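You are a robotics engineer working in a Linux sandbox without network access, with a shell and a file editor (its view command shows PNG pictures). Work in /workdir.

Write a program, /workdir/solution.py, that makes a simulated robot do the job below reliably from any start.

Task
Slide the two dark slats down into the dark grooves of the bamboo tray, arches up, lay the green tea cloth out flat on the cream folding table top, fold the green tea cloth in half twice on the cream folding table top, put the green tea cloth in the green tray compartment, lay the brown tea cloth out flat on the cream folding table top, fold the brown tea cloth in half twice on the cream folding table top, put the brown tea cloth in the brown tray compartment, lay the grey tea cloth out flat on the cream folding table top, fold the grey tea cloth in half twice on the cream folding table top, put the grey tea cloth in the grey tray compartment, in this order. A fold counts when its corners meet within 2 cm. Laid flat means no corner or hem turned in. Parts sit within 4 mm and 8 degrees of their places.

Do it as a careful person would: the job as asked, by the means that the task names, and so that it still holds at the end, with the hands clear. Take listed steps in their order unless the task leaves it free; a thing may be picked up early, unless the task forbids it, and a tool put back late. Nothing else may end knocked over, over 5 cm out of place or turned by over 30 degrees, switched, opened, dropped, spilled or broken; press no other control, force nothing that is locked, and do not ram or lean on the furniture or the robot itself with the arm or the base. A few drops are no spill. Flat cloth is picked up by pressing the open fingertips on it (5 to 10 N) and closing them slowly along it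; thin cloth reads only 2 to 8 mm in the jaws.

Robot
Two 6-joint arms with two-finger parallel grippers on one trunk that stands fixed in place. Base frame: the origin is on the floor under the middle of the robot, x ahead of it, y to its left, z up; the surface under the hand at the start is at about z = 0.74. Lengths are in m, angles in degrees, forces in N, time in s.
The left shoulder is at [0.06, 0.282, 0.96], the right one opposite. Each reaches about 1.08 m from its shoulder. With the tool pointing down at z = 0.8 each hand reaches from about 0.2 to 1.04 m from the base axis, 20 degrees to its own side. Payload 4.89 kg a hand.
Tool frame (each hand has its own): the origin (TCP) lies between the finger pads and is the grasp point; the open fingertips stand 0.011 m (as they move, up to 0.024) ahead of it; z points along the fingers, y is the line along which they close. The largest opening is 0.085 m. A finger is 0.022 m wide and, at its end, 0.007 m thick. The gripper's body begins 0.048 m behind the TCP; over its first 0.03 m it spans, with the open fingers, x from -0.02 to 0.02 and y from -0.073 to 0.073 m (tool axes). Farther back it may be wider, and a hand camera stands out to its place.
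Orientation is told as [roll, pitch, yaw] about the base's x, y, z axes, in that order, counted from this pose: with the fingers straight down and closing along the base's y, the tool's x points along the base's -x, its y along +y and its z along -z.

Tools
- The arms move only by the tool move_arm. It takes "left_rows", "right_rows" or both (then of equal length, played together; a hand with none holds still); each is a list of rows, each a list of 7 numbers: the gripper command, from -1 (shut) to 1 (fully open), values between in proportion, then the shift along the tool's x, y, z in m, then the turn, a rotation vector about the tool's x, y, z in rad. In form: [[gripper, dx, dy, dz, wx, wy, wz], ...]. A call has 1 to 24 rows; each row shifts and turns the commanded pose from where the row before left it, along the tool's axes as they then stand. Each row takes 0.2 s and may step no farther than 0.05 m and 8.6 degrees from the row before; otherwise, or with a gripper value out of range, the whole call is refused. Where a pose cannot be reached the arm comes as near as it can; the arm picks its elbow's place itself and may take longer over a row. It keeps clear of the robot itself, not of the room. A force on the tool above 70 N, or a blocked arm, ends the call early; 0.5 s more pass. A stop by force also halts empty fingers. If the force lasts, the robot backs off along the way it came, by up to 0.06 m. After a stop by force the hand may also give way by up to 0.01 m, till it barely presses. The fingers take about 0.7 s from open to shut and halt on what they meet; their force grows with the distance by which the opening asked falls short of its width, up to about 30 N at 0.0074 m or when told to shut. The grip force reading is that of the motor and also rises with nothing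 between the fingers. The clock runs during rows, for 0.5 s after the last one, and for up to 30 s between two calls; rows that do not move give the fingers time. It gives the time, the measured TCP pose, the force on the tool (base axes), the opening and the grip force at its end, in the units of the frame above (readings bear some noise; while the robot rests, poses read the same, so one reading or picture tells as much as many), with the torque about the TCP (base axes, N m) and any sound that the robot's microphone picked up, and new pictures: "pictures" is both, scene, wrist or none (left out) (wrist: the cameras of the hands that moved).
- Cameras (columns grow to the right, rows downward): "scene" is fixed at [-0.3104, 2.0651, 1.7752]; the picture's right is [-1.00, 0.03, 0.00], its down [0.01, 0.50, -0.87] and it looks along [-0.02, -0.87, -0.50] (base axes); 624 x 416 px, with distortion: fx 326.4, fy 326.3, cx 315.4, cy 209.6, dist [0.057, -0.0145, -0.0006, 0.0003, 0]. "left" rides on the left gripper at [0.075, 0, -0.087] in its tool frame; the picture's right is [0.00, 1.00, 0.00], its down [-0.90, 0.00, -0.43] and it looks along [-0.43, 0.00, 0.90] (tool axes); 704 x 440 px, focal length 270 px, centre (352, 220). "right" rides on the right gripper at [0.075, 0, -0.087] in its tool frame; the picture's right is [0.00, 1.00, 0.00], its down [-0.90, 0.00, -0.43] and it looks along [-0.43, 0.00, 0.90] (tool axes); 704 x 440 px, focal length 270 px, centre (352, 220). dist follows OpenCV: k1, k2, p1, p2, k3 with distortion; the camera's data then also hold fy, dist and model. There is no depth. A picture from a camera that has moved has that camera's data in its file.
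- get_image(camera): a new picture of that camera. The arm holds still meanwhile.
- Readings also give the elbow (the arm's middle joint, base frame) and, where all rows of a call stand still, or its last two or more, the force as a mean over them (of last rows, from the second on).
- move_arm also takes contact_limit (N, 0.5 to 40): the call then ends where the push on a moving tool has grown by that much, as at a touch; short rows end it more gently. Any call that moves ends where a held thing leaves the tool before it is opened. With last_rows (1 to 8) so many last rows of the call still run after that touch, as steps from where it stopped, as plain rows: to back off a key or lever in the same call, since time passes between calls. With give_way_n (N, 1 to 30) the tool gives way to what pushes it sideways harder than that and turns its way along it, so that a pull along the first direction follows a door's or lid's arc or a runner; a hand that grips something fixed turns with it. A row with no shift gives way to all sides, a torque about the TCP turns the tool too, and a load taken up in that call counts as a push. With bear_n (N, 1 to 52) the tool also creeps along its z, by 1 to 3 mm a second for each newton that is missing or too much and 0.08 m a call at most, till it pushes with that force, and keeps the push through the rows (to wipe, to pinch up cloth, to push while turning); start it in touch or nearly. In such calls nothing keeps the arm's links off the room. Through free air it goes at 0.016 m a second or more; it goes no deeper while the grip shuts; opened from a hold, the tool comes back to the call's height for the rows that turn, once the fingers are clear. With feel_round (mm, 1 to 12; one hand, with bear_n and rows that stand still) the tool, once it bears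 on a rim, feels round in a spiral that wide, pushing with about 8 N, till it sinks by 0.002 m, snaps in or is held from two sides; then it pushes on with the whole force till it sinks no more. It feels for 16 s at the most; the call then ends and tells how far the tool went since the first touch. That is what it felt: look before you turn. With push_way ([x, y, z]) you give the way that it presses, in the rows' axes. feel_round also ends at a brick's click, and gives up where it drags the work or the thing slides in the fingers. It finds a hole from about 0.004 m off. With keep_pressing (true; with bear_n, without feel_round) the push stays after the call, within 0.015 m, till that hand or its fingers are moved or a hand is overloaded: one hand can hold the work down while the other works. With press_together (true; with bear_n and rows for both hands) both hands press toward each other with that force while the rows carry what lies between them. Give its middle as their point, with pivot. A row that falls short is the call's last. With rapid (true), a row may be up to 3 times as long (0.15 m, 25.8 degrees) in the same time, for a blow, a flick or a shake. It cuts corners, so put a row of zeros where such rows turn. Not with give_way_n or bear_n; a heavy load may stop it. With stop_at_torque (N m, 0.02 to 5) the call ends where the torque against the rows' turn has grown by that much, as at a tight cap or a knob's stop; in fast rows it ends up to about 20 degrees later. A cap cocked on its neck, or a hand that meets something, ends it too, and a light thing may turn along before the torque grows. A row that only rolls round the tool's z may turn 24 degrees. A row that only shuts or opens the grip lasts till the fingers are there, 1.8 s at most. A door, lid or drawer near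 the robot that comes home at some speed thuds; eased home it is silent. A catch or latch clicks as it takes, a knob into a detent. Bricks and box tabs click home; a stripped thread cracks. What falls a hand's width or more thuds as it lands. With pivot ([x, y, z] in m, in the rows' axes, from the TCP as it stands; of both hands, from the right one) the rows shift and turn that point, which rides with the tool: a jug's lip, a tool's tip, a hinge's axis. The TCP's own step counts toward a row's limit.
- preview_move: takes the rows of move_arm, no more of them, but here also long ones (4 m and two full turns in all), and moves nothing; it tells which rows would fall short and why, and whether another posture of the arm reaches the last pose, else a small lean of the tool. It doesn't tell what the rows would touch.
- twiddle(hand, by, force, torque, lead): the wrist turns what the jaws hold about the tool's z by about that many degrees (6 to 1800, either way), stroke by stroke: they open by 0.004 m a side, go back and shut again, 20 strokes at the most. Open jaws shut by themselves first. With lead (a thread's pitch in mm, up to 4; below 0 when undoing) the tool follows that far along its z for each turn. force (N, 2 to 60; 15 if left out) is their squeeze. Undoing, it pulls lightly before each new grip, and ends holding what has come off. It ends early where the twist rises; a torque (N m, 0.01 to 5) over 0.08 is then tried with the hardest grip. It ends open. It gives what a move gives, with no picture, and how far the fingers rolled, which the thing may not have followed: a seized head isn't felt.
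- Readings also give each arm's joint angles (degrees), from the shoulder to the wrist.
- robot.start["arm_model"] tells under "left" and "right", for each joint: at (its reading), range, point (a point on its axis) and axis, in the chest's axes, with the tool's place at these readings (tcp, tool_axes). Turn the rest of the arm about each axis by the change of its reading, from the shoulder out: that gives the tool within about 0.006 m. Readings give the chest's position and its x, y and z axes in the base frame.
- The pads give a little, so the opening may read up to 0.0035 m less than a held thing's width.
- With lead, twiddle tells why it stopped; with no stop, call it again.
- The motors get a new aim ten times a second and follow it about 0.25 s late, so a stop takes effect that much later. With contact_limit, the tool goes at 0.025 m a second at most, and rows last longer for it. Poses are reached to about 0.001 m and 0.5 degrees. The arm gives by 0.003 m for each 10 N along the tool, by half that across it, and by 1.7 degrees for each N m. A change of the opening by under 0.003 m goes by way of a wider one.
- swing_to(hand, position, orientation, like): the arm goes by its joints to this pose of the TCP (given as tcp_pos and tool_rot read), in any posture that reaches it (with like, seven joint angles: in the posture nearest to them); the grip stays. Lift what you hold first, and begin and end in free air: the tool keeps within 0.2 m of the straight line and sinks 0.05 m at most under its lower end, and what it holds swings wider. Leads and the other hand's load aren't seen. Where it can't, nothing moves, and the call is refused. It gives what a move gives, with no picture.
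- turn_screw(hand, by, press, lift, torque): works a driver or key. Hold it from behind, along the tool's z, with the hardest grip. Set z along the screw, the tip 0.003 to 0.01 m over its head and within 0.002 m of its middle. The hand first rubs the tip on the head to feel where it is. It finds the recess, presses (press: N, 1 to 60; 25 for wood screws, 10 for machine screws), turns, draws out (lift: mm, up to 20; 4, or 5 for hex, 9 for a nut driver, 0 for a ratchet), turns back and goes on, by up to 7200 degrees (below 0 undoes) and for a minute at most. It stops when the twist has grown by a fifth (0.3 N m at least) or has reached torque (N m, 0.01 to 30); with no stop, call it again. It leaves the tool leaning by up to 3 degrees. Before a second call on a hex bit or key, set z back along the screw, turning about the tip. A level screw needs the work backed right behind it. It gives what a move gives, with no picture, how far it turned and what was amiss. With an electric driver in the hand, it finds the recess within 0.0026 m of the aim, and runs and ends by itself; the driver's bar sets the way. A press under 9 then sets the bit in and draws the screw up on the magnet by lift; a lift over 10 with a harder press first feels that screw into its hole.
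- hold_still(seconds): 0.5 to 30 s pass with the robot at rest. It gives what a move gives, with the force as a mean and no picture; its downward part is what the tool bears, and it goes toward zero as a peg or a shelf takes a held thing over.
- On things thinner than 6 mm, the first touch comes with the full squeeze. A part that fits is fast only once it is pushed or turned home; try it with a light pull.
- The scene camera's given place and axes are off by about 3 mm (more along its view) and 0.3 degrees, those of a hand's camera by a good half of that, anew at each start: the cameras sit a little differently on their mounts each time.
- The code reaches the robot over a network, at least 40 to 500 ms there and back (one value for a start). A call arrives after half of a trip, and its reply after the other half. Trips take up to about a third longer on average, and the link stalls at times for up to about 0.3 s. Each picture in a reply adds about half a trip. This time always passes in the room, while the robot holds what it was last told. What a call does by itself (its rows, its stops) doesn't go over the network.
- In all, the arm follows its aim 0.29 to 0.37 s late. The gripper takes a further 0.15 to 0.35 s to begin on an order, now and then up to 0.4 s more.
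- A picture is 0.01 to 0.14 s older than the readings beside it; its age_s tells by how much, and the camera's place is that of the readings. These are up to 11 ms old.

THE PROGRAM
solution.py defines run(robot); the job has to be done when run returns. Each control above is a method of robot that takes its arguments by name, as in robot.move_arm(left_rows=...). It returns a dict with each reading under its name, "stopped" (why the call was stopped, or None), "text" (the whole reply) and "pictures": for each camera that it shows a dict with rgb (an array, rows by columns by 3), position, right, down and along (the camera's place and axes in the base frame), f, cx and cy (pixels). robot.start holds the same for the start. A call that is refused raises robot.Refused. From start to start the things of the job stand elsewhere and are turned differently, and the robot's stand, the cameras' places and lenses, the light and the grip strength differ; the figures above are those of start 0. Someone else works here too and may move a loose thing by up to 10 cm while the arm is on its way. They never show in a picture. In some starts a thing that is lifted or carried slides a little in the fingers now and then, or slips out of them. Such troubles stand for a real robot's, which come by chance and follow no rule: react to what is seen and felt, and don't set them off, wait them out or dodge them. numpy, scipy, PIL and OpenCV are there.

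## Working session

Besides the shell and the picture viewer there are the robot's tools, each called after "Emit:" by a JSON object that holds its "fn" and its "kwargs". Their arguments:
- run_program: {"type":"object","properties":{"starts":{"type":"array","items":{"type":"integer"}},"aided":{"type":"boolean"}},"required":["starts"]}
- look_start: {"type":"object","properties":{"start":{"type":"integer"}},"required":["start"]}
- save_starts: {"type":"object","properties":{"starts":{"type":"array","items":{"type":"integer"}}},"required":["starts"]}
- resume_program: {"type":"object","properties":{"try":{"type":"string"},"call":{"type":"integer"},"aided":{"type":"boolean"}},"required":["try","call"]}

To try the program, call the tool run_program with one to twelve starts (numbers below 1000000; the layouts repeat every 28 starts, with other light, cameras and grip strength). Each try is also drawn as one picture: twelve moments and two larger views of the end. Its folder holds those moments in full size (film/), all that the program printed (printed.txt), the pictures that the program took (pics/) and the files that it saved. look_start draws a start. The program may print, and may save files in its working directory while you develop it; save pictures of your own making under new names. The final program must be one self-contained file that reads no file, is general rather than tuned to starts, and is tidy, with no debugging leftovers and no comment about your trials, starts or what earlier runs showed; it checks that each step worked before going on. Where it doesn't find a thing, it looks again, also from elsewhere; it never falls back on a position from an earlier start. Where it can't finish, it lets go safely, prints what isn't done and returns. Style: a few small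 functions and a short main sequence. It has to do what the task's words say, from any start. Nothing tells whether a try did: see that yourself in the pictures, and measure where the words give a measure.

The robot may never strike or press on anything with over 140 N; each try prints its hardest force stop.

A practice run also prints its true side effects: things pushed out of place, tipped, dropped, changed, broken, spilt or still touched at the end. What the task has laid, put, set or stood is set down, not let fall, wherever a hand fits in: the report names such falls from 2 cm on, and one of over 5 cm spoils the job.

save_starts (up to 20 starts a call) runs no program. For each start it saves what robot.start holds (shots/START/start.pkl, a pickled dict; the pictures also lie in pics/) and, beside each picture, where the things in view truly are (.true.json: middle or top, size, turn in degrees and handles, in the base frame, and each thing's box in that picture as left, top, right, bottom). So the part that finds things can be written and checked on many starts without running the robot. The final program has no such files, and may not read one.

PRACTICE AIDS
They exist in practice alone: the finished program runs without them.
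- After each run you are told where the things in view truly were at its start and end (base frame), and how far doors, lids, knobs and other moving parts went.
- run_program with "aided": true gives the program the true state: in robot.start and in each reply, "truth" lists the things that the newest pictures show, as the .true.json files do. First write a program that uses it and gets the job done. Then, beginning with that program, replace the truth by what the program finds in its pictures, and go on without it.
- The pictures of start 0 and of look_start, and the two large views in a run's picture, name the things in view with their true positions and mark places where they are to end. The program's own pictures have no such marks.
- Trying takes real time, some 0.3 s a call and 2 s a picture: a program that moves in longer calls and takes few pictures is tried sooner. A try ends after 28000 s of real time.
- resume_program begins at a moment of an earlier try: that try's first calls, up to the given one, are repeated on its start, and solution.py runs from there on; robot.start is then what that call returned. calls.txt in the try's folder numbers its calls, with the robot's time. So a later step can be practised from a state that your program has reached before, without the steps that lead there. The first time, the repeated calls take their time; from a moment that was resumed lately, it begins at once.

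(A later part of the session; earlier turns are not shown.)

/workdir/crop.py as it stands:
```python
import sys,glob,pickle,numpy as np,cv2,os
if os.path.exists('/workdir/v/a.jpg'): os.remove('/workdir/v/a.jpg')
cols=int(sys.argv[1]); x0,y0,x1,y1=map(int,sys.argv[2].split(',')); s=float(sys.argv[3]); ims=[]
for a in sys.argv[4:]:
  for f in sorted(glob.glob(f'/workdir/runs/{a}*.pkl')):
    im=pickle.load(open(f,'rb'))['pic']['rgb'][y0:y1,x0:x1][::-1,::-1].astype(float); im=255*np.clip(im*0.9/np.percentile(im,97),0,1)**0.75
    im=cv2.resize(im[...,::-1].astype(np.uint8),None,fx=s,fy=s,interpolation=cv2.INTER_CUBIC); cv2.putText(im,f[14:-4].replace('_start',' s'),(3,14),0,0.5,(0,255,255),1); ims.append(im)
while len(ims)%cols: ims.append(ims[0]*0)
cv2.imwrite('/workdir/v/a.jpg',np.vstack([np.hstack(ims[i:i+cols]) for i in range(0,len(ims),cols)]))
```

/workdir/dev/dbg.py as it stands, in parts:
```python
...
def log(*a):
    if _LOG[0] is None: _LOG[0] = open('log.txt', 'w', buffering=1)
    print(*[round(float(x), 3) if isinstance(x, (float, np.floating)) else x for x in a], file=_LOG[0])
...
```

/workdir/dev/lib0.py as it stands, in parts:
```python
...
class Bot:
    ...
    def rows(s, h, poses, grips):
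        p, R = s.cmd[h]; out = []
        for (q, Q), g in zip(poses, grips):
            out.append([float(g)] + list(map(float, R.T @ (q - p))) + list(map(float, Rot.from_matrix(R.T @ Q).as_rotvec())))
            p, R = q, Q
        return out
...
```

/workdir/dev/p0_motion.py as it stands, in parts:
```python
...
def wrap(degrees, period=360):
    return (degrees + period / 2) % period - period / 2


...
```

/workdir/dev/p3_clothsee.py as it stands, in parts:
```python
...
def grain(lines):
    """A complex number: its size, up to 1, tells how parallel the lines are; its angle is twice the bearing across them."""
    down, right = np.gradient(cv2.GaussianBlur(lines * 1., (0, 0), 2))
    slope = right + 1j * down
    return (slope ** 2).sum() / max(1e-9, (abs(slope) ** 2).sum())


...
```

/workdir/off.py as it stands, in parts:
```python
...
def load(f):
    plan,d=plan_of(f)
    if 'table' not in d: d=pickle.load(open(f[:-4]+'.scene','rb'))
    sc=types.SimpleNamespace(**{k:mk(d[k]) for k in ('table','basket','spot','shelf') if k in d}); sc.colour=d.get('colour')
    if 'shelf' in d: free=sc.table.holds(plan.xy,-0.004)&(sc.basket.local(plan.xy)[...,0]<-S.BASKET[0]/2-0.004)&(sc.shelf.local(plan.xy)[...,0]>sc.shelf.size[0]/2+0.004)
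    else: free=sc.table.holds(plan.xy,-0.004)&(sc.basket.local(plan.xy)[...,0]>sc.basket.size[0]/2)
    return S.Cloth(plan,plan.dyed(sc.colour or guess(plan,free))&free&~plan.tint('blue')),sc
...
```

```bash
cd /workdir; cat > cyc.py <<'E'
import sys,re,glob
run=sys.argv[1]
for d in sorted(glob.glob(f'runs/{run}_start*')):
    out=[]; lifts=0; sc=False
    for l in open(d+'/log.txt'):
        l=l.strip()
        m=re.match(r'k(\d+)_left area',l)
        if m: last=m[1]
        if l.startswith(('pair','single')): lifts+=1
        if l.startswith('FLAT'): out.append(f'\n   [{lifts}] FLAT@{float(l.split()[1]):.0f}'); lifts=0
        if l.startswith('rect?'):
            t=re.findall(r'\[([^\]]*)\]',l); out.append('k'+last+' '+'x'.join(v.rstrip('.') for v in t[0].split())+' '+l.split()[-1])
        if l.startswith('SQ'):
            t=re.findall(r'\[([^\]]*)\]',l); out.append('k'+last+' '+'x'.join(v.rstrip('.') for v in t[0].split())+' f'+l.split()[-2]+' o'+l.split()[-1])
        if l.startswith('CYCLE'): out.append('\n        '+l[6:])
        if l.startswith(('HANG','FACE')): out.append(l.split()[1])
        if l.startswith(('PLACED','END','SLATFAIL','SEATED','DUMP')): out.append(l[:40])
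        if 'intray' in l: out.append(l[:4]+' tray '+l.split()[3])
        if l.startswith(('CAUGHT','STUCK')): out.append(l)
        if l.startswith(('scoop','room')): sc=True
        if l.startswith('pinch') and sc: out.append('w'+re.sub(r"[a-z{}': ]",'',l)); sc=False
    print('==',d[-3:],' '.join(out), f'[{lifts}]')
E
python3 cyc.py 023
```

```text
== 261 
   [4] FLAT@229 k017 254x131 0.918 w3.7,2.1 k018 128x133 f0.931 o0.912 w3.4 
        table 0 3.4 k019_hang k020_face k021 128x135 f0.929 o0.906 w6.3 k022 127x137 f0.91 o0.897 w3.2 
        table 2 3.2 k023_hang k024_face k025 132x144 f0.859 o0.881 w3.0 
        table 2 3.0 k026_hang k027_face k028 128x142 f0.885 o0.898 w7.0 k029 128x142 f0.875 o0.895 w5.4 
        table 1 5.4 k030_hang k031 130x157 f0.826 o0.862 [0]
== 262 
   [3] FLAT@188 k014 255x135 0.929 w2.9,4.6 k015 129x134 f0.932 o0.86 w9.9 k016 131x135 f0.911 o0.856 w6.1 k017 131x134 f0.895 o0.856 w7.5 k018 130x136 f0.878 o0.852 w7.2 k019 131x136 f0.869 o0.848 w7.1 k020 130x136 f0.873 o0.849 w7.3 k021 130x136 f0.87 o0.841 w7.3 k023 128x133 f0.881 o0.84 w7.5 k025 128x132 f0.884 o0.838 w7.0 k027 128x133 f0.884 o0.835 w7.6 k029 128x132 f0.884 o0.844 w6.7 k031 128x133 f0.886 o0.84 w7.3 k033 129x133 f0.881 o0.84 [0]
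== 263 
   [2] FLAT@155 k013 256x125 0.927 w8.4,2.8 k014 243x128 0.892 w7.8,3.4 k015 247x129 0.883 w3.1,2.6 k016 135x132 f0.904 o0.921 w2.8 
        table 2 2.8 k017_hang k018_face k019 139x132 f0.883 o0.917 w2.8 
        table 3 2.8 k020_hang k021_face k022 145x139 f0.842 o0.869 w2.8 
        table 1 2.8 k023_hang k024_face k025 141x136 f0.876 o0.885 w3.2 
        table 0 3.2 k026_hang k027 139x137 f0.879 o0.894 w2.9 
        table 1 2.9 k028_hang k029 142x132 f0.881 o0.88 w2.7 k030 142x132 f0.87 o0.876 w3.1 
        tray 3 3.1 k031_hang k032 tray 0.868 [0]
== 264 
   [4] FLAT@222 k016 254x128 0.933 w4.5,2.1 k017 133x126 f0.942 o0.907 w2.4 k018 132x128 f0.928 o0.911 w3.4 
        table 3 3.4 k019_hang k020_face k021 129x152 f0.781 o0.879 w2.0 k022 128x154 f0.791 o0.881 w2.7 k023 155x127 f0.787 o0.843 w8.6 k024 156x129 f0.782 o0.834 DUMPED 
   [2] FLAT@538 k034 252x132 0.915 w4.4,3.2 k035 128x138 f0.942 o0.915 w7.3 k036 131x139 f0.917 o0.92 w7.9 k037 130x139 f0.925 o0.914 w3.5 
        table 0 3.5 k038_hang k039_face k040 138x135 f0.908 o0.913 w3.5 
        tray 0 3.5 k041_hang k042 tray 0.9 [0]
== 265 
   [6] FLAT@302 k020 255x127 0.892 w3.0,3.4 k021 141x139 f0.851 o0.909 w3.6 
        table 0 3.6 k022_hang k023_face k024 135x140 f0.869 o0.904 w3.4 
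        table 2 3.4 k025_hang k026_face k027 136x138 f0.882 o0.882 w4.5 
        table 3 4.5 k028_hang k029_face k030 135x136 f0.883 o0.817 w3.6 
        table 3 3.6 k031_hang k032 136x139 f0.866 o0.85 w3.2 
        table 2 3.2 k033_hang k034 145x145 f0.798 o0.835 w7.3 k035 146x145 f0.797 o0.842 w3.9 
        tray 3 3.9 k036_hang k037 tray 0.815 [0]
== 266 
   [8] FLAT@326 k020 253x127 0.919 w2.4,2.8 k021 238x127 0.898 w1.7,3.1 k022 223x127 0.897 w3.6,4.1 k023 146x134 f0.854 o0.849 w3.7 
        table 1 3.7 k024_hang k025_face k026 146x132 f0.854 o0.836 w3.3 
        table 2 3.3 k027_hang k028_face k029 147x142 f0.816 o0.782 w3.4 
        table 3 3.4 k030_hang k031_face k032 140x149 f0.819 o0.75 w3.6 
        table 0 3.6 k033_hang k034 146x152 f0.809 o0.77 w3.9 
        table 3 3.9 k035_hang k036 143x157 f0.775 o0.698 [0]
== 267 
   [6] FLAT@308 k022 255x130 0.918 w2.1,3.1 k023 244x137 0.864 w2.2,3.4 k024 233x147 0.786 w2.7,7.9 k025 241x147 0.763 DUMPED END Cap() [2]
== 268 
   [4] FLAT@211 k015 249x126 0.931 w3.8,2.5 k016 122x144 f0.863 o0.877 w3.5 
        table 3 3.5 k017_hang k018_face k019 130x144 f0.83 o0.865 w3.7 
        table 3 3.7 k020_hang k021_face k022 135x135 f0.875 o0.866 w8.2 k023 135x136 f0.859 o0.851 w7.9 k024 133x141 f0.841 o0.849 w7.1 k025 134x144 f0.831 o0.848 w8.0 k026 133x144 f0.821 o0.838 w6.7 k027 134x145 f0.823 o0.833 w4.2 
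        table 3 4.2 k028_hang k029_face k030 140x142 f0.836 o0.829 w2.7 k031 139x140 f0.83 o0.82 w3.1 
        tray 0 3.1 k032_hang k033 tray 0.818 [0]
== 269 
   [3] FLAT@214 k014 255x130 0.915 w3.5,2.3 k015 140x132 f0.897 o0.911 w3.3 
        table 0 3.3 k016_hang k017_face k018 139x130 f0.898 o0.91 w8.4 k019 140x130 f0.887 o0.91 w4.0 
        table 1 4.0 k020_hang k021_face k022 139x138 f0.858 o0.893 w3.0 
        table 0 3.0 k023_hang k024_face k025 136x139 f0.867 o0.848 w3.9 
        table 3 3.9 k026_hang k027 138x151 f0.817 o0.811 w2.5 k028 136x150 f0.819 o0.809 w2.8 
        table 1 2.8 k029_hang k030 142x145 f0.821 o0.804 w2.9 
        tray 2 2.9 k031_hang k032 tray 0.795 [0]
== 270 STUCK 
   [5] FLAT@245 k018 257x125 0.898 w2.5,4.0 k019 244x131 0.854 w3.4,8.2 k020 136x128 f0.883 o0.89 w2.9 
        table 1 2.9 k021_hang k022_face k023 137x123 f0.892 o0.873 w4.1 
        table 1 4.1 k024_hang k025_face k026 131x133 f0.88 o0.859 w4.1 
        table 3 4.1 k027_hang k028_face k029 133x133 f0.89 o0.842 w4.1 
        table 3 4.1 k030_hang k031 128x133 f0.917 o0.867 w8.3 k032 131x134 f0.889 o0.865 w7.1 k033 131x134 f0.9 o0.882 w3.0 
        table 2 3.0 k034_hang k035 126x131 f0.936 o0.869 w3.3 
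        tray 2 3.3 k036_hang k037 tray 0.82 [0]
== 271 
   [2] FLAT@142 k013 252x130 0.918 w3.1,1.5 k014 130x133 f0.922 o0.906 w3.8 
        table 2 3.8 k015_hang k016_face k017 131x137 f0.904 o0.911 w3.3 
        table 3 3.3 k018_hang k019_face k020 133x137 f0.888 o0.871 w3.4 
        table 3 3.4 k021_hang k022_face k023 138x130 f0.836 o0.908 w3.7 
        table 1 3.7 k024_hang k025 132x133 f0.885 o0.848 w6.1 k026 131x136 f0.872 o0.835 w4.0 
        table 3 4.0 k027_hang k028 134x132 f0.913 o0.868 w3.6 
        tray 3 3.6 k029_hang k030 tray 0.813 END Cap() [2]
== 272 
   [2] FLAT@153 k012 255x124 0.925 w2.5,2.5 k013 243x124 0.916 w3.9,3.0 k014 137x129 f0.898 o0.879 w2.9 
        table 3 2.9 k015_hang k016_face k017 153x132 f0.792 o0.805 w3.2 
        table 0 3.2 k018_hang k019_face k020 148x133 f0.818 o0.837 w3.1 
        table 0 3.1 k021_hang k022_face k023 152x132 f0.813 o0.82 w3.1 
        table 3 3.1 k024_hang k025 147x131 f0.842 o0.831 w3.3 
        table 1 3.3 k026_hang k027 140x132 f0.874 o0.818 w3.6 
        tray 2 3.6 k028_hang k029 tray 0.819 [0]
```

```bash
cd /workdir; cat > cyc2.py <<'E'
import sys,re,glob
run=sys.argv[1]; R=[]
for d in sorted(glob.glob(f'runs/{run}_start*')):
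    n=d.split('/')[-1]; cur=None; last=None
    for l in open(d+'/log.txt'):
        l=l.strip()
        if l.startswith('SQ') or 'intray' in l:
            name=n+'/'+re.search(r'k\d+',l)[0]
            if cur: cur['after']=name; R.append(cur); cur=None
            last=name
        if l.startswith('CYCLE'): cur={'before':last,'v':l.split()[2],'where':l.split()[1]}
        if l.startswith('HANG'): cur['hang']=n+'/'+l.split()[1][:4]
        if l.startswith('FACE'): cur['face']=n+'/'+l.split()[1][:4]
print(' '.join(r[k] for r in R if r['v'] in sys.argv[2] for k in sys.argv[3:] if k in r and ('face' in r or 'face' not in sys.argv[3:])))
E
python3 crop.py 6 232,130,472,400 1.25 $(python3 cyc2.py 023 0 face) $(python3 cyc2.py 023 1 face) $(python3 cyc2.py 023 2 face) $(python3 cyc2.py 023 3 face); for v in 0 1 2 3; do python3 cyc2.py 023 $v face | wc -w; done
```

```text
7
5
6
11
```

View /workdir/v/a.jpg

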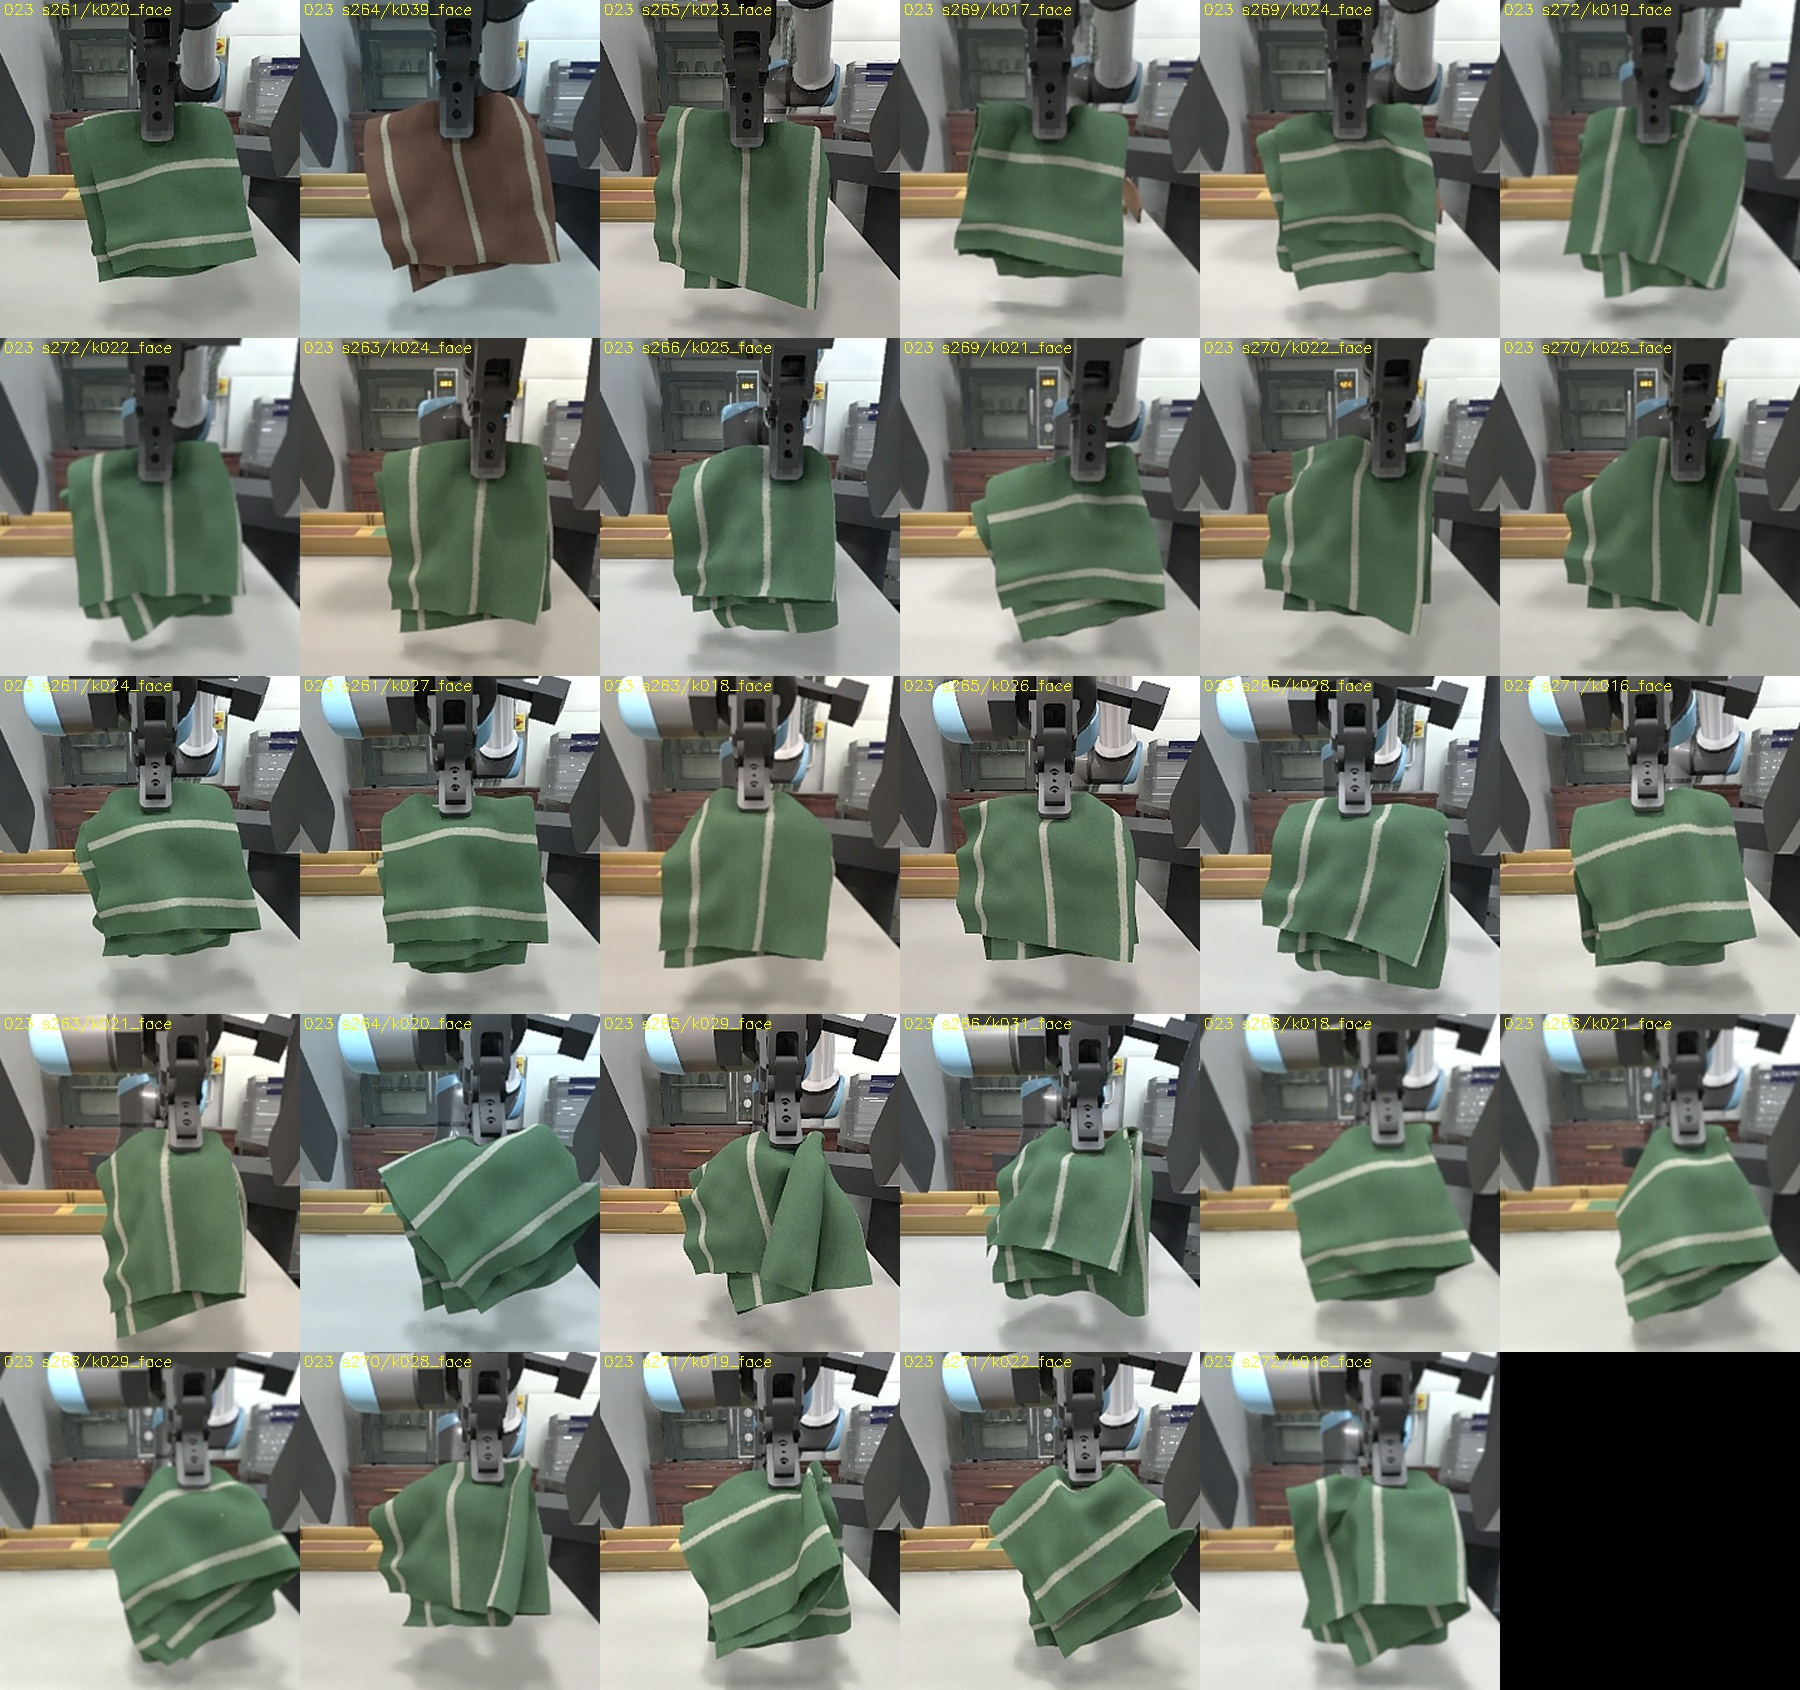

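```bash
cd /workdir; rm -f v/a.jpg; python3 zoom.py v/a.jpg 8 0.1 225 $(python3 cyc2.py 023 0 before after) $(python3 cyc2.py 023 1 before after) $(python3 cyc2.py 023 2 before after);  for v in 0 1 2 3; do python3 cyc2.py 023 $v after | wc -w; done
```

```text
11
10
11
20
```

View /workdir/v/a.jpg

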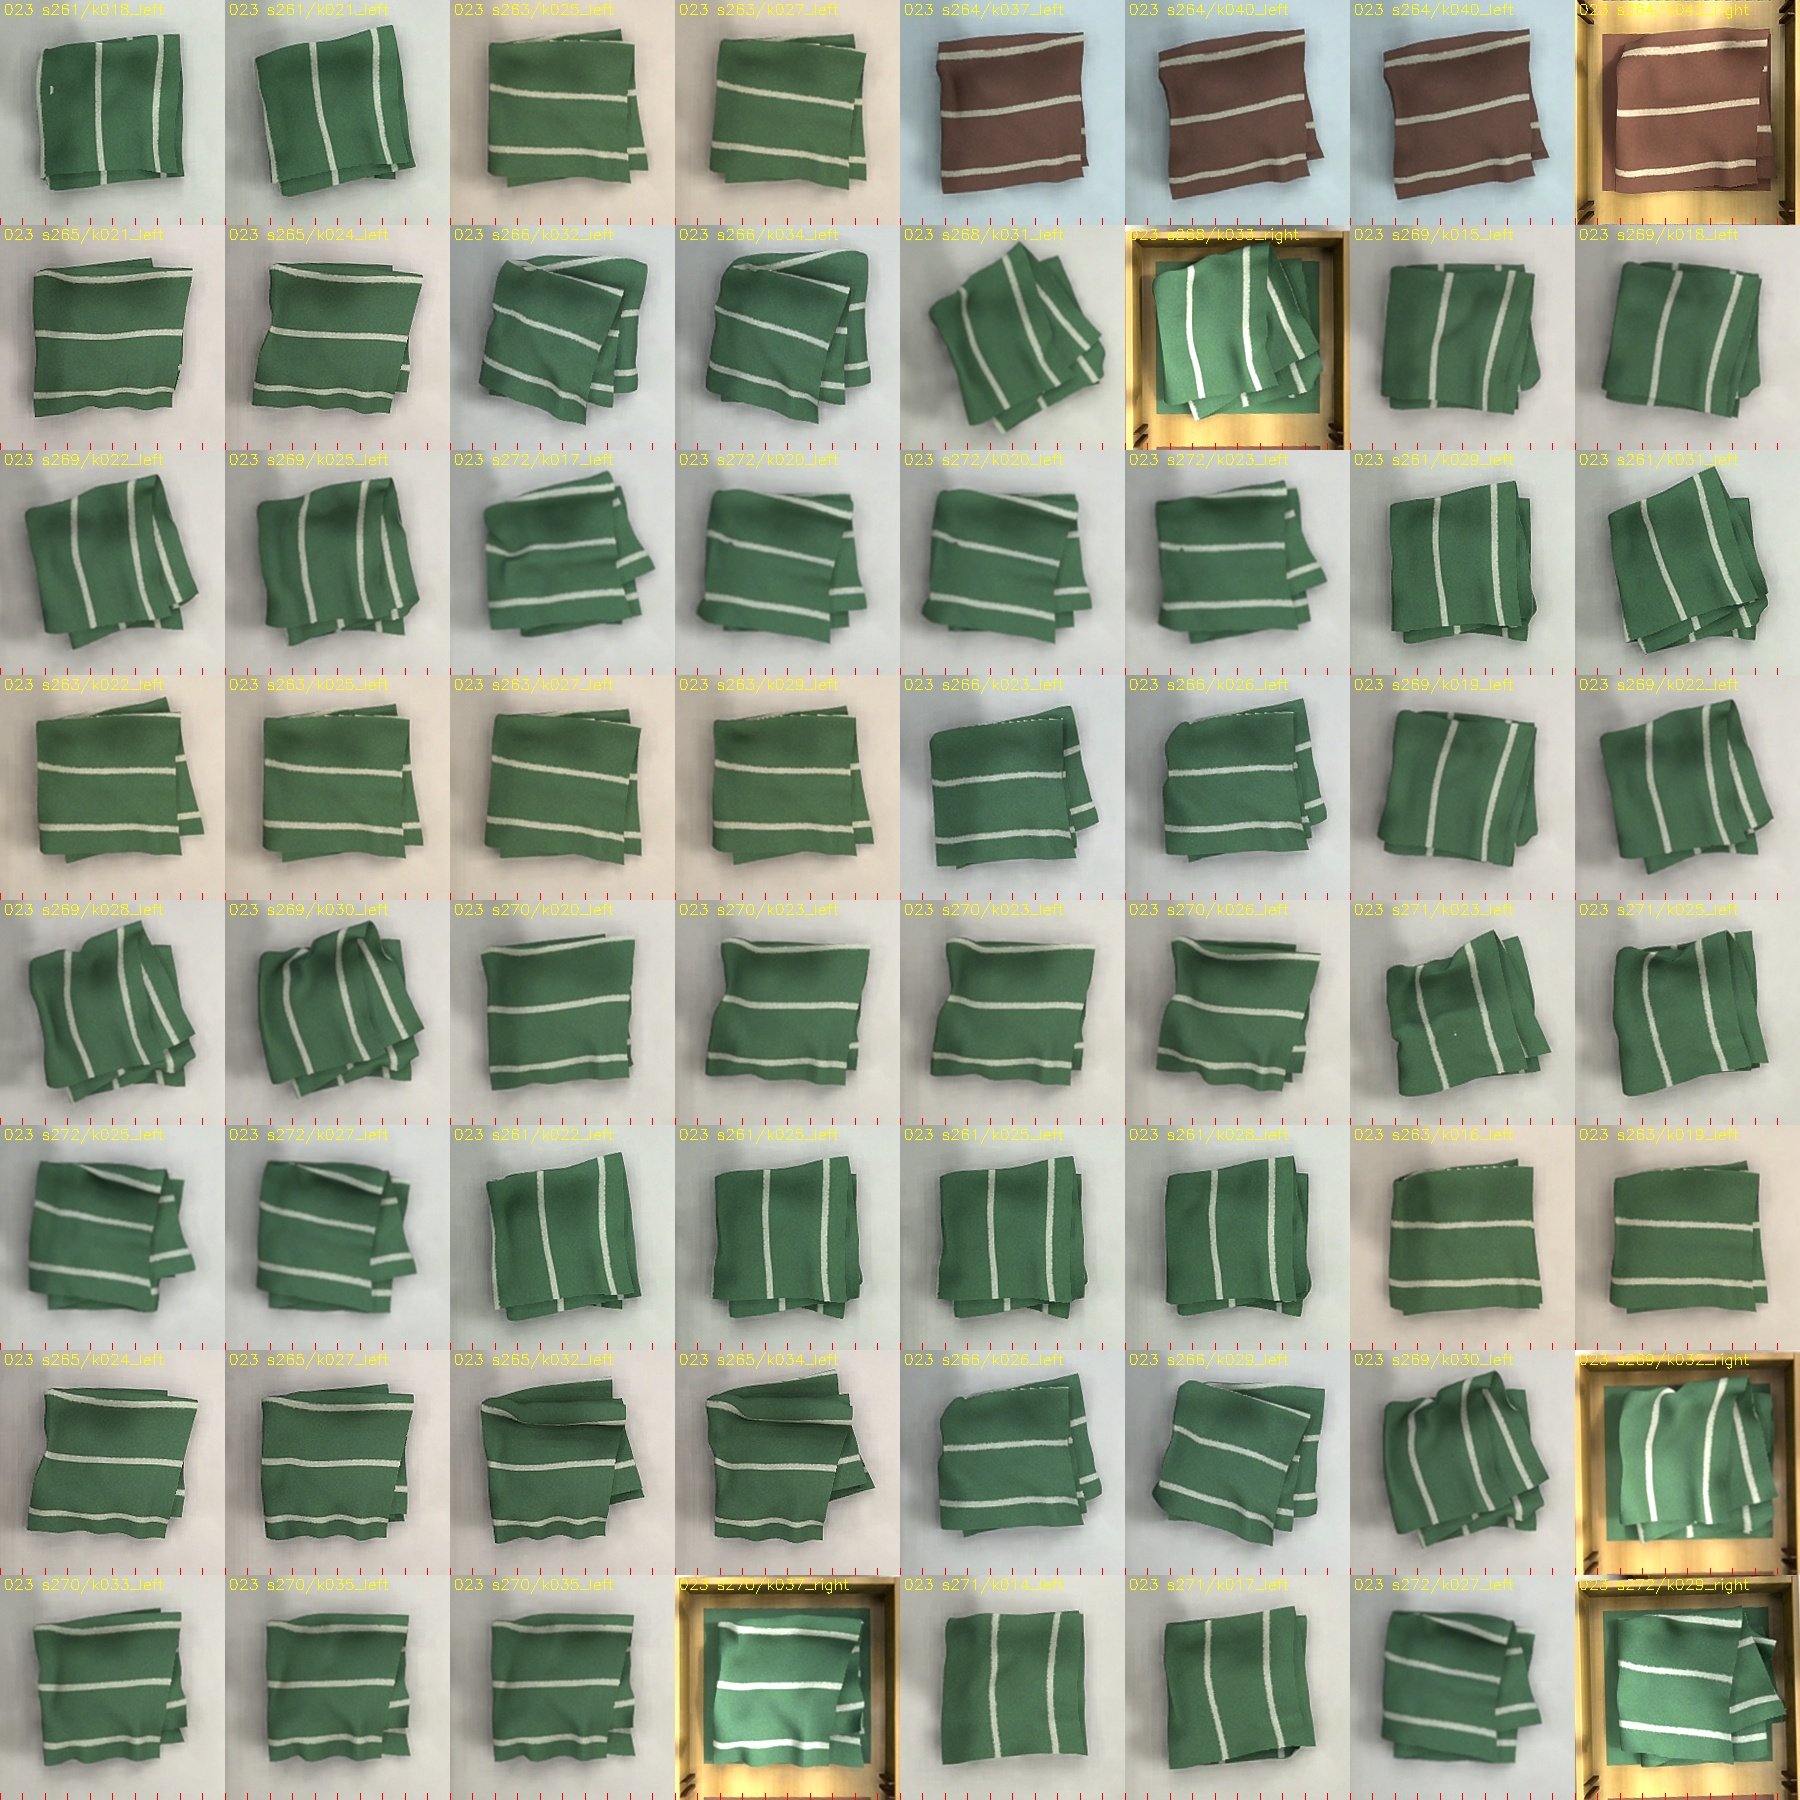

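```bash
cd /workdir; cat off.py; cat > pw.py <<'E'
import sys,re,glob,numpy as np,off
S=off.S
for run in sys.argv[1:]:
  for d in sorted(glob.glob(f'runs/{run}_start*')):
    L=open(d+'/log.txt').read().split('\n'); last=None; k=0
    for i,l in enumerate(L):
        m=re.match(r'(k\d+)_left area',l)
        if m: last=m[1]
        if l.startswith('FLAT'): k=0
        if l.startswith('room'):
            cl=off.load(glob.glob(f'{d}/{last}_left.pkl')[0])[0]
            a=np.degrees(np.angle(S.grain(cl.stripes*(cl.depth>0.008))))/2
            cls='across' if abs(S.wrap(a-45,180))<45 else 'along '
            j=i
            while not L[j].startswith('pinch'): j+=1
            W=lambda s:' '.join(re.findall(r' ([LR]) .*? w([\d.]+)',s)[q][0]+re.findall(r' ([LR]) .*? w([\d.]+)',s)[q][1] for q in range(len(re.findall(r' ([LR]) .*? w([\d.]+)',s))))
            nxt=next((x for x in L[j:] if x.startswith(('rect?','SQ'))),'')
            t=re.findall(r'\[([^\]]*)\]',nxt)
            print(run,d[-3:],last,cls,k,'press',W(L[j-2]),'lift',W(L[j-1]),'->',t[0] if t else '',nxt.split()[-2 if nxt.startswith('SQ') else -1] if t else ''); k+=1
E
python3 pw.py 019 020 022 023 > /tmp/pw.txt; sort -k4,4 -k1,1 -s /tmp/pw.txt
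```

```text
"""offline helpers"""
import sys,glob,pickle,types,numpy as np,cv2,time,os
sys.path.insert(0,'/workdir')
import solution as S
def mk(d): return S.Box(d['centre'],d['angle'],d['size'])
def plan_of(f):
    d=pickle.load(open(f,'rb')); pic=d['pic']; cov=np.unpackbits(d['cov']).reshape(pic['rgb'].shape[:2])
    p=S.Plan(pic,cov,*d.get('args',(d.get('xy'),0.3))); p.name='/tmp/o/x'; return p,d
def load(f):
    plan,d=plan_of(f)
    if 'table' not in d: d=pickle.load(open(f[:-4]+'.scene','rb'))
    sc=types.SimpleNamespace(**{k:mk(d[k]) for k in ('table','basket','spot','shelf') if k in d}); sc.colour=d.get('colour')
    if 'shelf' in d: free=sc.table.holds(plan.xy,-0.004)&(sc.basket.local(plan.xy)[...,0]<-S.BASKET[0]/2-0.004)&(sc.shelf.local(plan.xy)[...,0]>sc.shelf.size[0]/2+0.004)
    else: free=sc.table.holds(plan.xy,-0.004)&(sc.basket.local(plan.xy)[...,0]>sc.basket.size[0]/2)
    return S.Cloth(plan,plan.dyed(sc.colour or guess(plan,free))&free&~plan.tint('blue')),sc
def guess(plan,free):
    m=S.blob((plan.dark>0.55)&free&plan.seen,3,3); h=np.median(plan.hue[m],0)
    return min(('green','brown','grey'),key=lambda c:np.linalg.norm(h-S.TINTS[c]))
def montage(w=250,cols=8,crop=None,out='/workdir/v/a.jpg'):
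    from PIL import Image,ImageDraw
    fs=sorted(glob.glob('/tmp/o/*.jpg')); W=Image.new('RGB',(cols*w,(len(fs)+cols-1)//cols*w))
    for i,f in enumerate(fs):
        im=Image.open(f); im=(im.crop(crop) if crop else im).resize((w,w),Image.LANCZOS); ImageDraw.Draw(im).text((2,2),f[7:-4],fill=(255,255,0)); W.paste(im,(i%cols*w,i//cols*w))
    W.save(out,quality=88)
def fresh(): os.makedirs('/tmp/o',exist_ok=True); os.system('rm -f /tmp/o/*')
019 213 k052 across 0 press R5.4 L5.4 lift R4.9 L1.9 -> 130. 146. 0.864
019 214 k046 across 0 press R3.9 L2.9 lift R3.9 L2.9 -> 128. 147. 0.877
019 215 k038 across 0 press R7.7 L7.6 lift R3.6 L4.0 -> 124. 136. 0.904
019 216 k026 across 0 press R4.1 L4.8 lift R3.6 L3.5 -> 125. 138. 0.892
019 217 k030 across 0 press R5.8 L7.0 lift R3.3 L2.9 -> 127. 147. 0.845
019 219 k056 across 0 press R3.8 L5.8 lift R3.5 L2.1 -> 123. 137. 0.881
019 220 k029 across 0 press R4.5 L4.5 lift R4.5 L2.2 -> 126. 144. 0.852
019 221 k030 across 0 press R6.2 L2.0 lift R2.4 L2.0 -> 174. 185. 0.658
019 223 k034 across 0 press R3.9 L4.7 lift R3.9 L3.3 -> 126. 143. 0.874
019 223 k047 across 0 press R3.6 L4.3 lift R3.2 L2.0 -> 126. 135. 0.884
019 224 k030 across 0 press R3.7 L2.9 lift R3.7 L2.5 -> 125. 134. 0.892
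020 227 k030 across 0 press R8.7 L4.9 lift R3.7 L2.1 -> 130. 128. 0.912
020 230 k028 across 0 press R2.8 L7.3 lift R2.8 L5.3 -> 134. 131. 0.922
020 231 k018 across 0 press R2.0 L1.6 lift R2.0 L1.6 -> 183. 150. 0.7
020 232 k013 across 0 press R4.5 L3.4 lift R3.2 L2.7 -> 133. 140. 0.907
020 232 k033 across 0 press R4.5 L4.9 lift R4.5 L1.9 -> 130. 133. 0.868
020 233 k014 across 0 press R4.4 L4.2 lift R4.4 L3.4 -> 122. 134. 0.918
020 234 k011 across 0 press R3.4 L7.1 lift R3.4 L3.1 -> 139. 141. 0.891
020 234 k028 across 0 press R8.0 L4.8 lift R7.6 L2.7 -> 149. 142. 0.833
020 236 k014 across 0 press R4.3 L4.4 lift R4.3 L4.4 -> 130. 129. 0.919
020 236 k033 across 0 press R4.4 L7.5 lift R4.4 L3.3 -> 133. 142. 0.867
022 249 k030 across 0 press R3.6 L3.1 lift R3.6 L3.1 -> 132. 131. 0.92
022 249 k059 across 0 press R8.8 L3.4 lift R8.8 L3.4 -> 134. 149. 0.855
022 250 k025 across 0 press R2.9 L4.3 lift R2.9 L4.2 -> 132. 145. 0.893
022 250 k038 across 0 press R3.5 L5.0 lift R3.5 L4.8 -> 131. 133. 0.912
022 250 k050 across 0 press R7.7 L5.4 lift R3.2 L2.6 -> 131. 133. 0.935
022 251 k025 across 0 press R10.0 L9.0 lift R9.5 L8.4 -> 153. 135. 0.842
022 251 k054 across 0 press R10.2 L8.4 lift R9.6 L2.7 -> 154. 147. 0.789
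022 252 k023 across 0 press R9.0 L3.3 lift R9.0 L2.2 -> 167. 144. 0.747
022 252 k067 across 0 press R8.6 L6.9 lift R8.4 L3.1 -> 139. 128. 0.938
022 253 k021 across 0 press R8.9 L7.7 lift R8.7 L2.9 -> 153. 133. 0.863
022 253 k048 across 0 press R8.6 L8.4 lift R8.2 L8.0 -> 175. 171. 0.668
022 253 k064 across 0 press R2.4 L7.5 lift R2.4 L2.4 -> 155. 129. 0.838
022 254 k037 across 0 press R4.5 L5.7 lift R4.3 L2.7 -> 134. 136. 0.917
022 254 k059 across 0 press R5.3 L4.6 lift R5.3 L4.1 -> 132. 131. 0.928
022 255 k022 across 0 press R8.4 L3.0 lift R8.1 L2.3 -> 145. 209. 0.658
022 255 k038 across 0 press R8.3 L3.4 lift R4.2 L3.4 -> 126. 139. 0.906
022 255 k057 across 0 press R4.5 L4.8 lift R4.2 L3.8 -> 127. 133. 0.895
022 256 k038 across 0 press R4.5 L4.8 lift R4.5 L4.2 -> 132. 128. 0.935
022 256 k053 across 0 press R8.5 L3.2 lift R8.5 L3.2 -> 155. 159. 0.729
022 257 k023 across 0 press R3.6 L3.9 lift R3.6 L3.6 -> 135. 142. 0.875
022 258 k021 across 0 press R8.9 L3.3 lift R8.9 L2.5 -> 162. 150. 0.761
022 258 k040 across 0 press R4.1 L3.9 lift R4.1 L3.4 -> 135. 132. 0.905
022 258 k056 across 0 press R5.0 L3.4 lift R4.6 L3.4 -> 132. 132. 0.932
022 259 k035 across 0 press R8.9 L6.1 lift R8.9 L2.5 -> 155. 139. 0.818
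022 259 k081 across 0 press R8.4 L4.2 lift R7.8 L3.7 -> 138. 144. 0.827
022 260 k023 across 0 press R4.4 L1.9 lift R4.0 L1.9 -> 134. 142. 0.838
022 260 k037 across 0 press R8.3 L4.6 lift R4.0 L3.8 -> 129. 132. 0.925
023 261 k017 across 0 press R3.7 L4.4 lift R3.7 L2.1 -> 128. 133. 0.931
023 262 k014 across 0 press R3.3 L5.1 lift R2.9 L4.6 -> 129. 134. 0.932
023 264 k016 across 0 press R5.0 L2.3 lift R4.5 L2.1 -> 133. 126. 0.942
023 267 k022 across 0 press R5.7 L5.6 lift R2.1 L3.1 -> 244. 137. 0.864
023 267 k023 across 1 press R7.8 L7.2 lift R2.2 L3.4 -> 233. 147. 0.786
023 267 k024 across 2 press R7.3 L8.7 lift R2.7 L7.9 -> 241. 147. 0.763
023 268 k015 across 0 press R3.8 L2.5 lift R3.8 L2.5 -> 122. 144. 0.863
023 269 k014 across 0 press R3.5 L3.4 lift R3.5 L2.3 -> 140. 132. 0.897
023 271 k013 across 0 press R3.1 L5.2 lift R3.1 L1.5 -> 130. 133. 0.922
019 213 k025 along  0 press R3.8 L4.8 lift R3.8 L4.7 -> 129. 133. 0.918
019 213 k037 along  0 press R2.2 L3.2 lift R2.2 L2.8 -> 141. 136. 0.898
019 214 k029 along  0 press R5.0 L2.4 lift R2.6 L2.4 -> 140. 127. 0.912
019 215 k025 along  0 press R5.6 L4.6 lift R2.4 L3.7 -> 139. 127. 0.922
019 216 k046 along  0 press R2.8 L5.3 lift R2.8 L2.9 -> 130. 141. 0.887
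019 217 k045 along  0 press R2.0 L6.7 lift R2.0 L2.0 -> 156. 176. 0.682
019 218 k047 along  0 press R4.8 L6.1 lift R4.5 L3.0 -> 137. 143. 0.883
019 220 k040 along  0 press R4.4 L6.3 lift R4.4 L1.9 -> 134. 136. 0.875
019 221 k044 along  0 press R3.8 L6.5 lift R2.7 L5.2 -> 140. 143. 0.875
019 224 k041 along  0 press R2.7 L6.2 lift R2.5 L3.7 -> 148. 159. 0.802
020 225 k049 along  0 press R4.5 L2.9 lift R3.5 L2.3 -> 130. 134. 0.914
020 225 k062 along  0 press R2.8 L3.5 lift R2.8 L3.5 -> 159. 132. 0.873
020 227 k054 along  0 press R6.1 L6.6 lift R2.2 L5.7 -> 156. 128. 0.834
020 228 k049 along  0 press R4.0 L4.5 lift R4.0 L3.9 -> 151. 141. 0.763
020 229 k013 along  0 press R5.8 L7.9 lift R5.2 L3.5 -> 136. 132. 0.909
020 229 k028 along  0 press R9.4 L6.3 lift R9.3 L3.0 -> 159. 130. 0.833
020 230 k014 along  0 press R8.5 L8.2 lift R7.7 L3.7 -> 165. 135. 0.764
020 230 k041 along  0 press R3.8 L2.9 lift R3.8 L2.9 -> 134. 137. 0.836
020 231 k031 along  0 press R3.0 L2.2 lift R2.9 L2.2 -> 136. 225. 0.706
020 233 k028 along  0 press R3.2 L7.6 lift R2.8 L2.7 -> 163. 138. 0.815
020 233 k047 along  0 press R3.5 L4.7 lift R3.2 L4.4 -> 132. 129. 0.926
020 235 k017 along  0 press R6.4 L2.6 lift R3.6 L2.6 -> 134. 133. 0.847
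020 235 k035 along  0 press R4.4 L2.9 lift R3.7 L2.9 -> 142. 120. 0.917
022 249 k042 along  0 press R4.7 L7.5 lift R4.7 L7.2 -> 134. 131. 0.924
022 252 k049 along  0 press R8.8 L3.1 lift R5.5 L2.6 -> 127. 131. 0.928
022 253 k034 along  0 press R7.7 L7.2 lift R4.5 L5.7 -> 127. 129. 0.944
022 254 k022 along  0 press R8.6 L4.7 lift R8.3 L2.7 -> 143. 129. 0.893
022 256 k021 along  0 press R7.9 L3.7 lift R7.9 L2.9 -> 140. 151. 0.8
022 257 k036 along  0 press R3.6 L6.9 lift R2.4 L5.9 -> 171. 172. 0.719
023 263 k013 along  0 press R8.7 L3.1 lift R8.4 L2.8 -> 243. 128. 0.892
023 263 k014 along  1 press R8.4 L3.4 lift R7.8 L3.4 -> 247. 129. 0.883
023 263 k015 along  2 press R6.2 L6.6 lift R3.1 L2.6 -> 135. 132. 0.904
023 264 k034 along  0 press R5.1 L8.5 lift R4.4 L3.2 -> 128. 138. 0.942
023 265 k020 along  0 press R3.2 L6.3 lift R3.0 L3.4 -> 141. 139. 0.851
023 266 k020 along  0 press R2.8 L2.8 lift R2.4 L2.8 -> 238. 127. 0.898
023 266 k021 along  1 press R6.5 L3.1 lift R1.7 L3.1 -> 223. 127. 0.897
023 266 k022 along  2 press R3.6 L4.1 lift R3.6 L4.1 -> 146. 134. 0.854
023 270 k018 along  0 press R3.3 L4.2 lift R2.5 L4.0 -> 244. 131. 0.854
023 270 k019 along  1 press R4.6 L8.4 lift R3.4 L8.2 -> 136. 128. 0.883
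023 272 k012 along  0 press R4.8 L5.0 lift R2.5 L2.5 -> 243. 124. 0.916
023 272 k013 along  1 press R5.6 L6.8 lift R3.9 L3.0 -> 137. 129. 0.898
```

```bash
cd /workdir; cat > tri.py <<'E'
# tri.py run start/kNNN ... : top, end and side view of squares
import sys,glob,pickle,numpy as np,cv2,os,subprocess
run=sys.argv[1]; rows=[]
for a in sys.argv[2:]:
    s,k=a.split('/'); k=int(k[1:]); d=f'{run}_start{s}'
    subprocess.run(['python3','zoom.py','/tmp/t.jpg','1','0.09','300',f'{d}/k{k:03d}'])
    ims=[cv2.imread('/tmp/t.jpg')]
    for j,t in ((1,'end'),(2,'side')):
        f=glob.glob(f'runs/{d}/k{k+j:03d}_{t}.pkl')
        if not f: ims.append(np.zeros((300,300,3),np.uint8)); continue
        im=pickle.load(open(f[0],'rb'))['pic']['rgb'][20:250,150:554][::-1,::-1].astype(float); im=255*np.clip(im*0.9/np.percentile(im,97),0,1)**0.65
        ims.append(cv2.resize(im[...,::-1].astype(np.uint8),(300 if t=='end' else 300,171) if 0 else (300,300) if 0 else (527,300),interpolation=cv2.INTER_CUBIC))
    rows.append(np.hstack(ims))
w=max(r.shape[1] for r in rows)
cv2.imwrite('v/a.jpg',np.vstack([np.pad(r,((0,0),(0,w-r.shape[1]),(0,0))) for r in rows]))
E
rm -f v/a.jpg; python3 tri.py 022 250/k026 257/k024 258/k041 258/k057 260/k024 260/k038
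```

```text
(no output)
```

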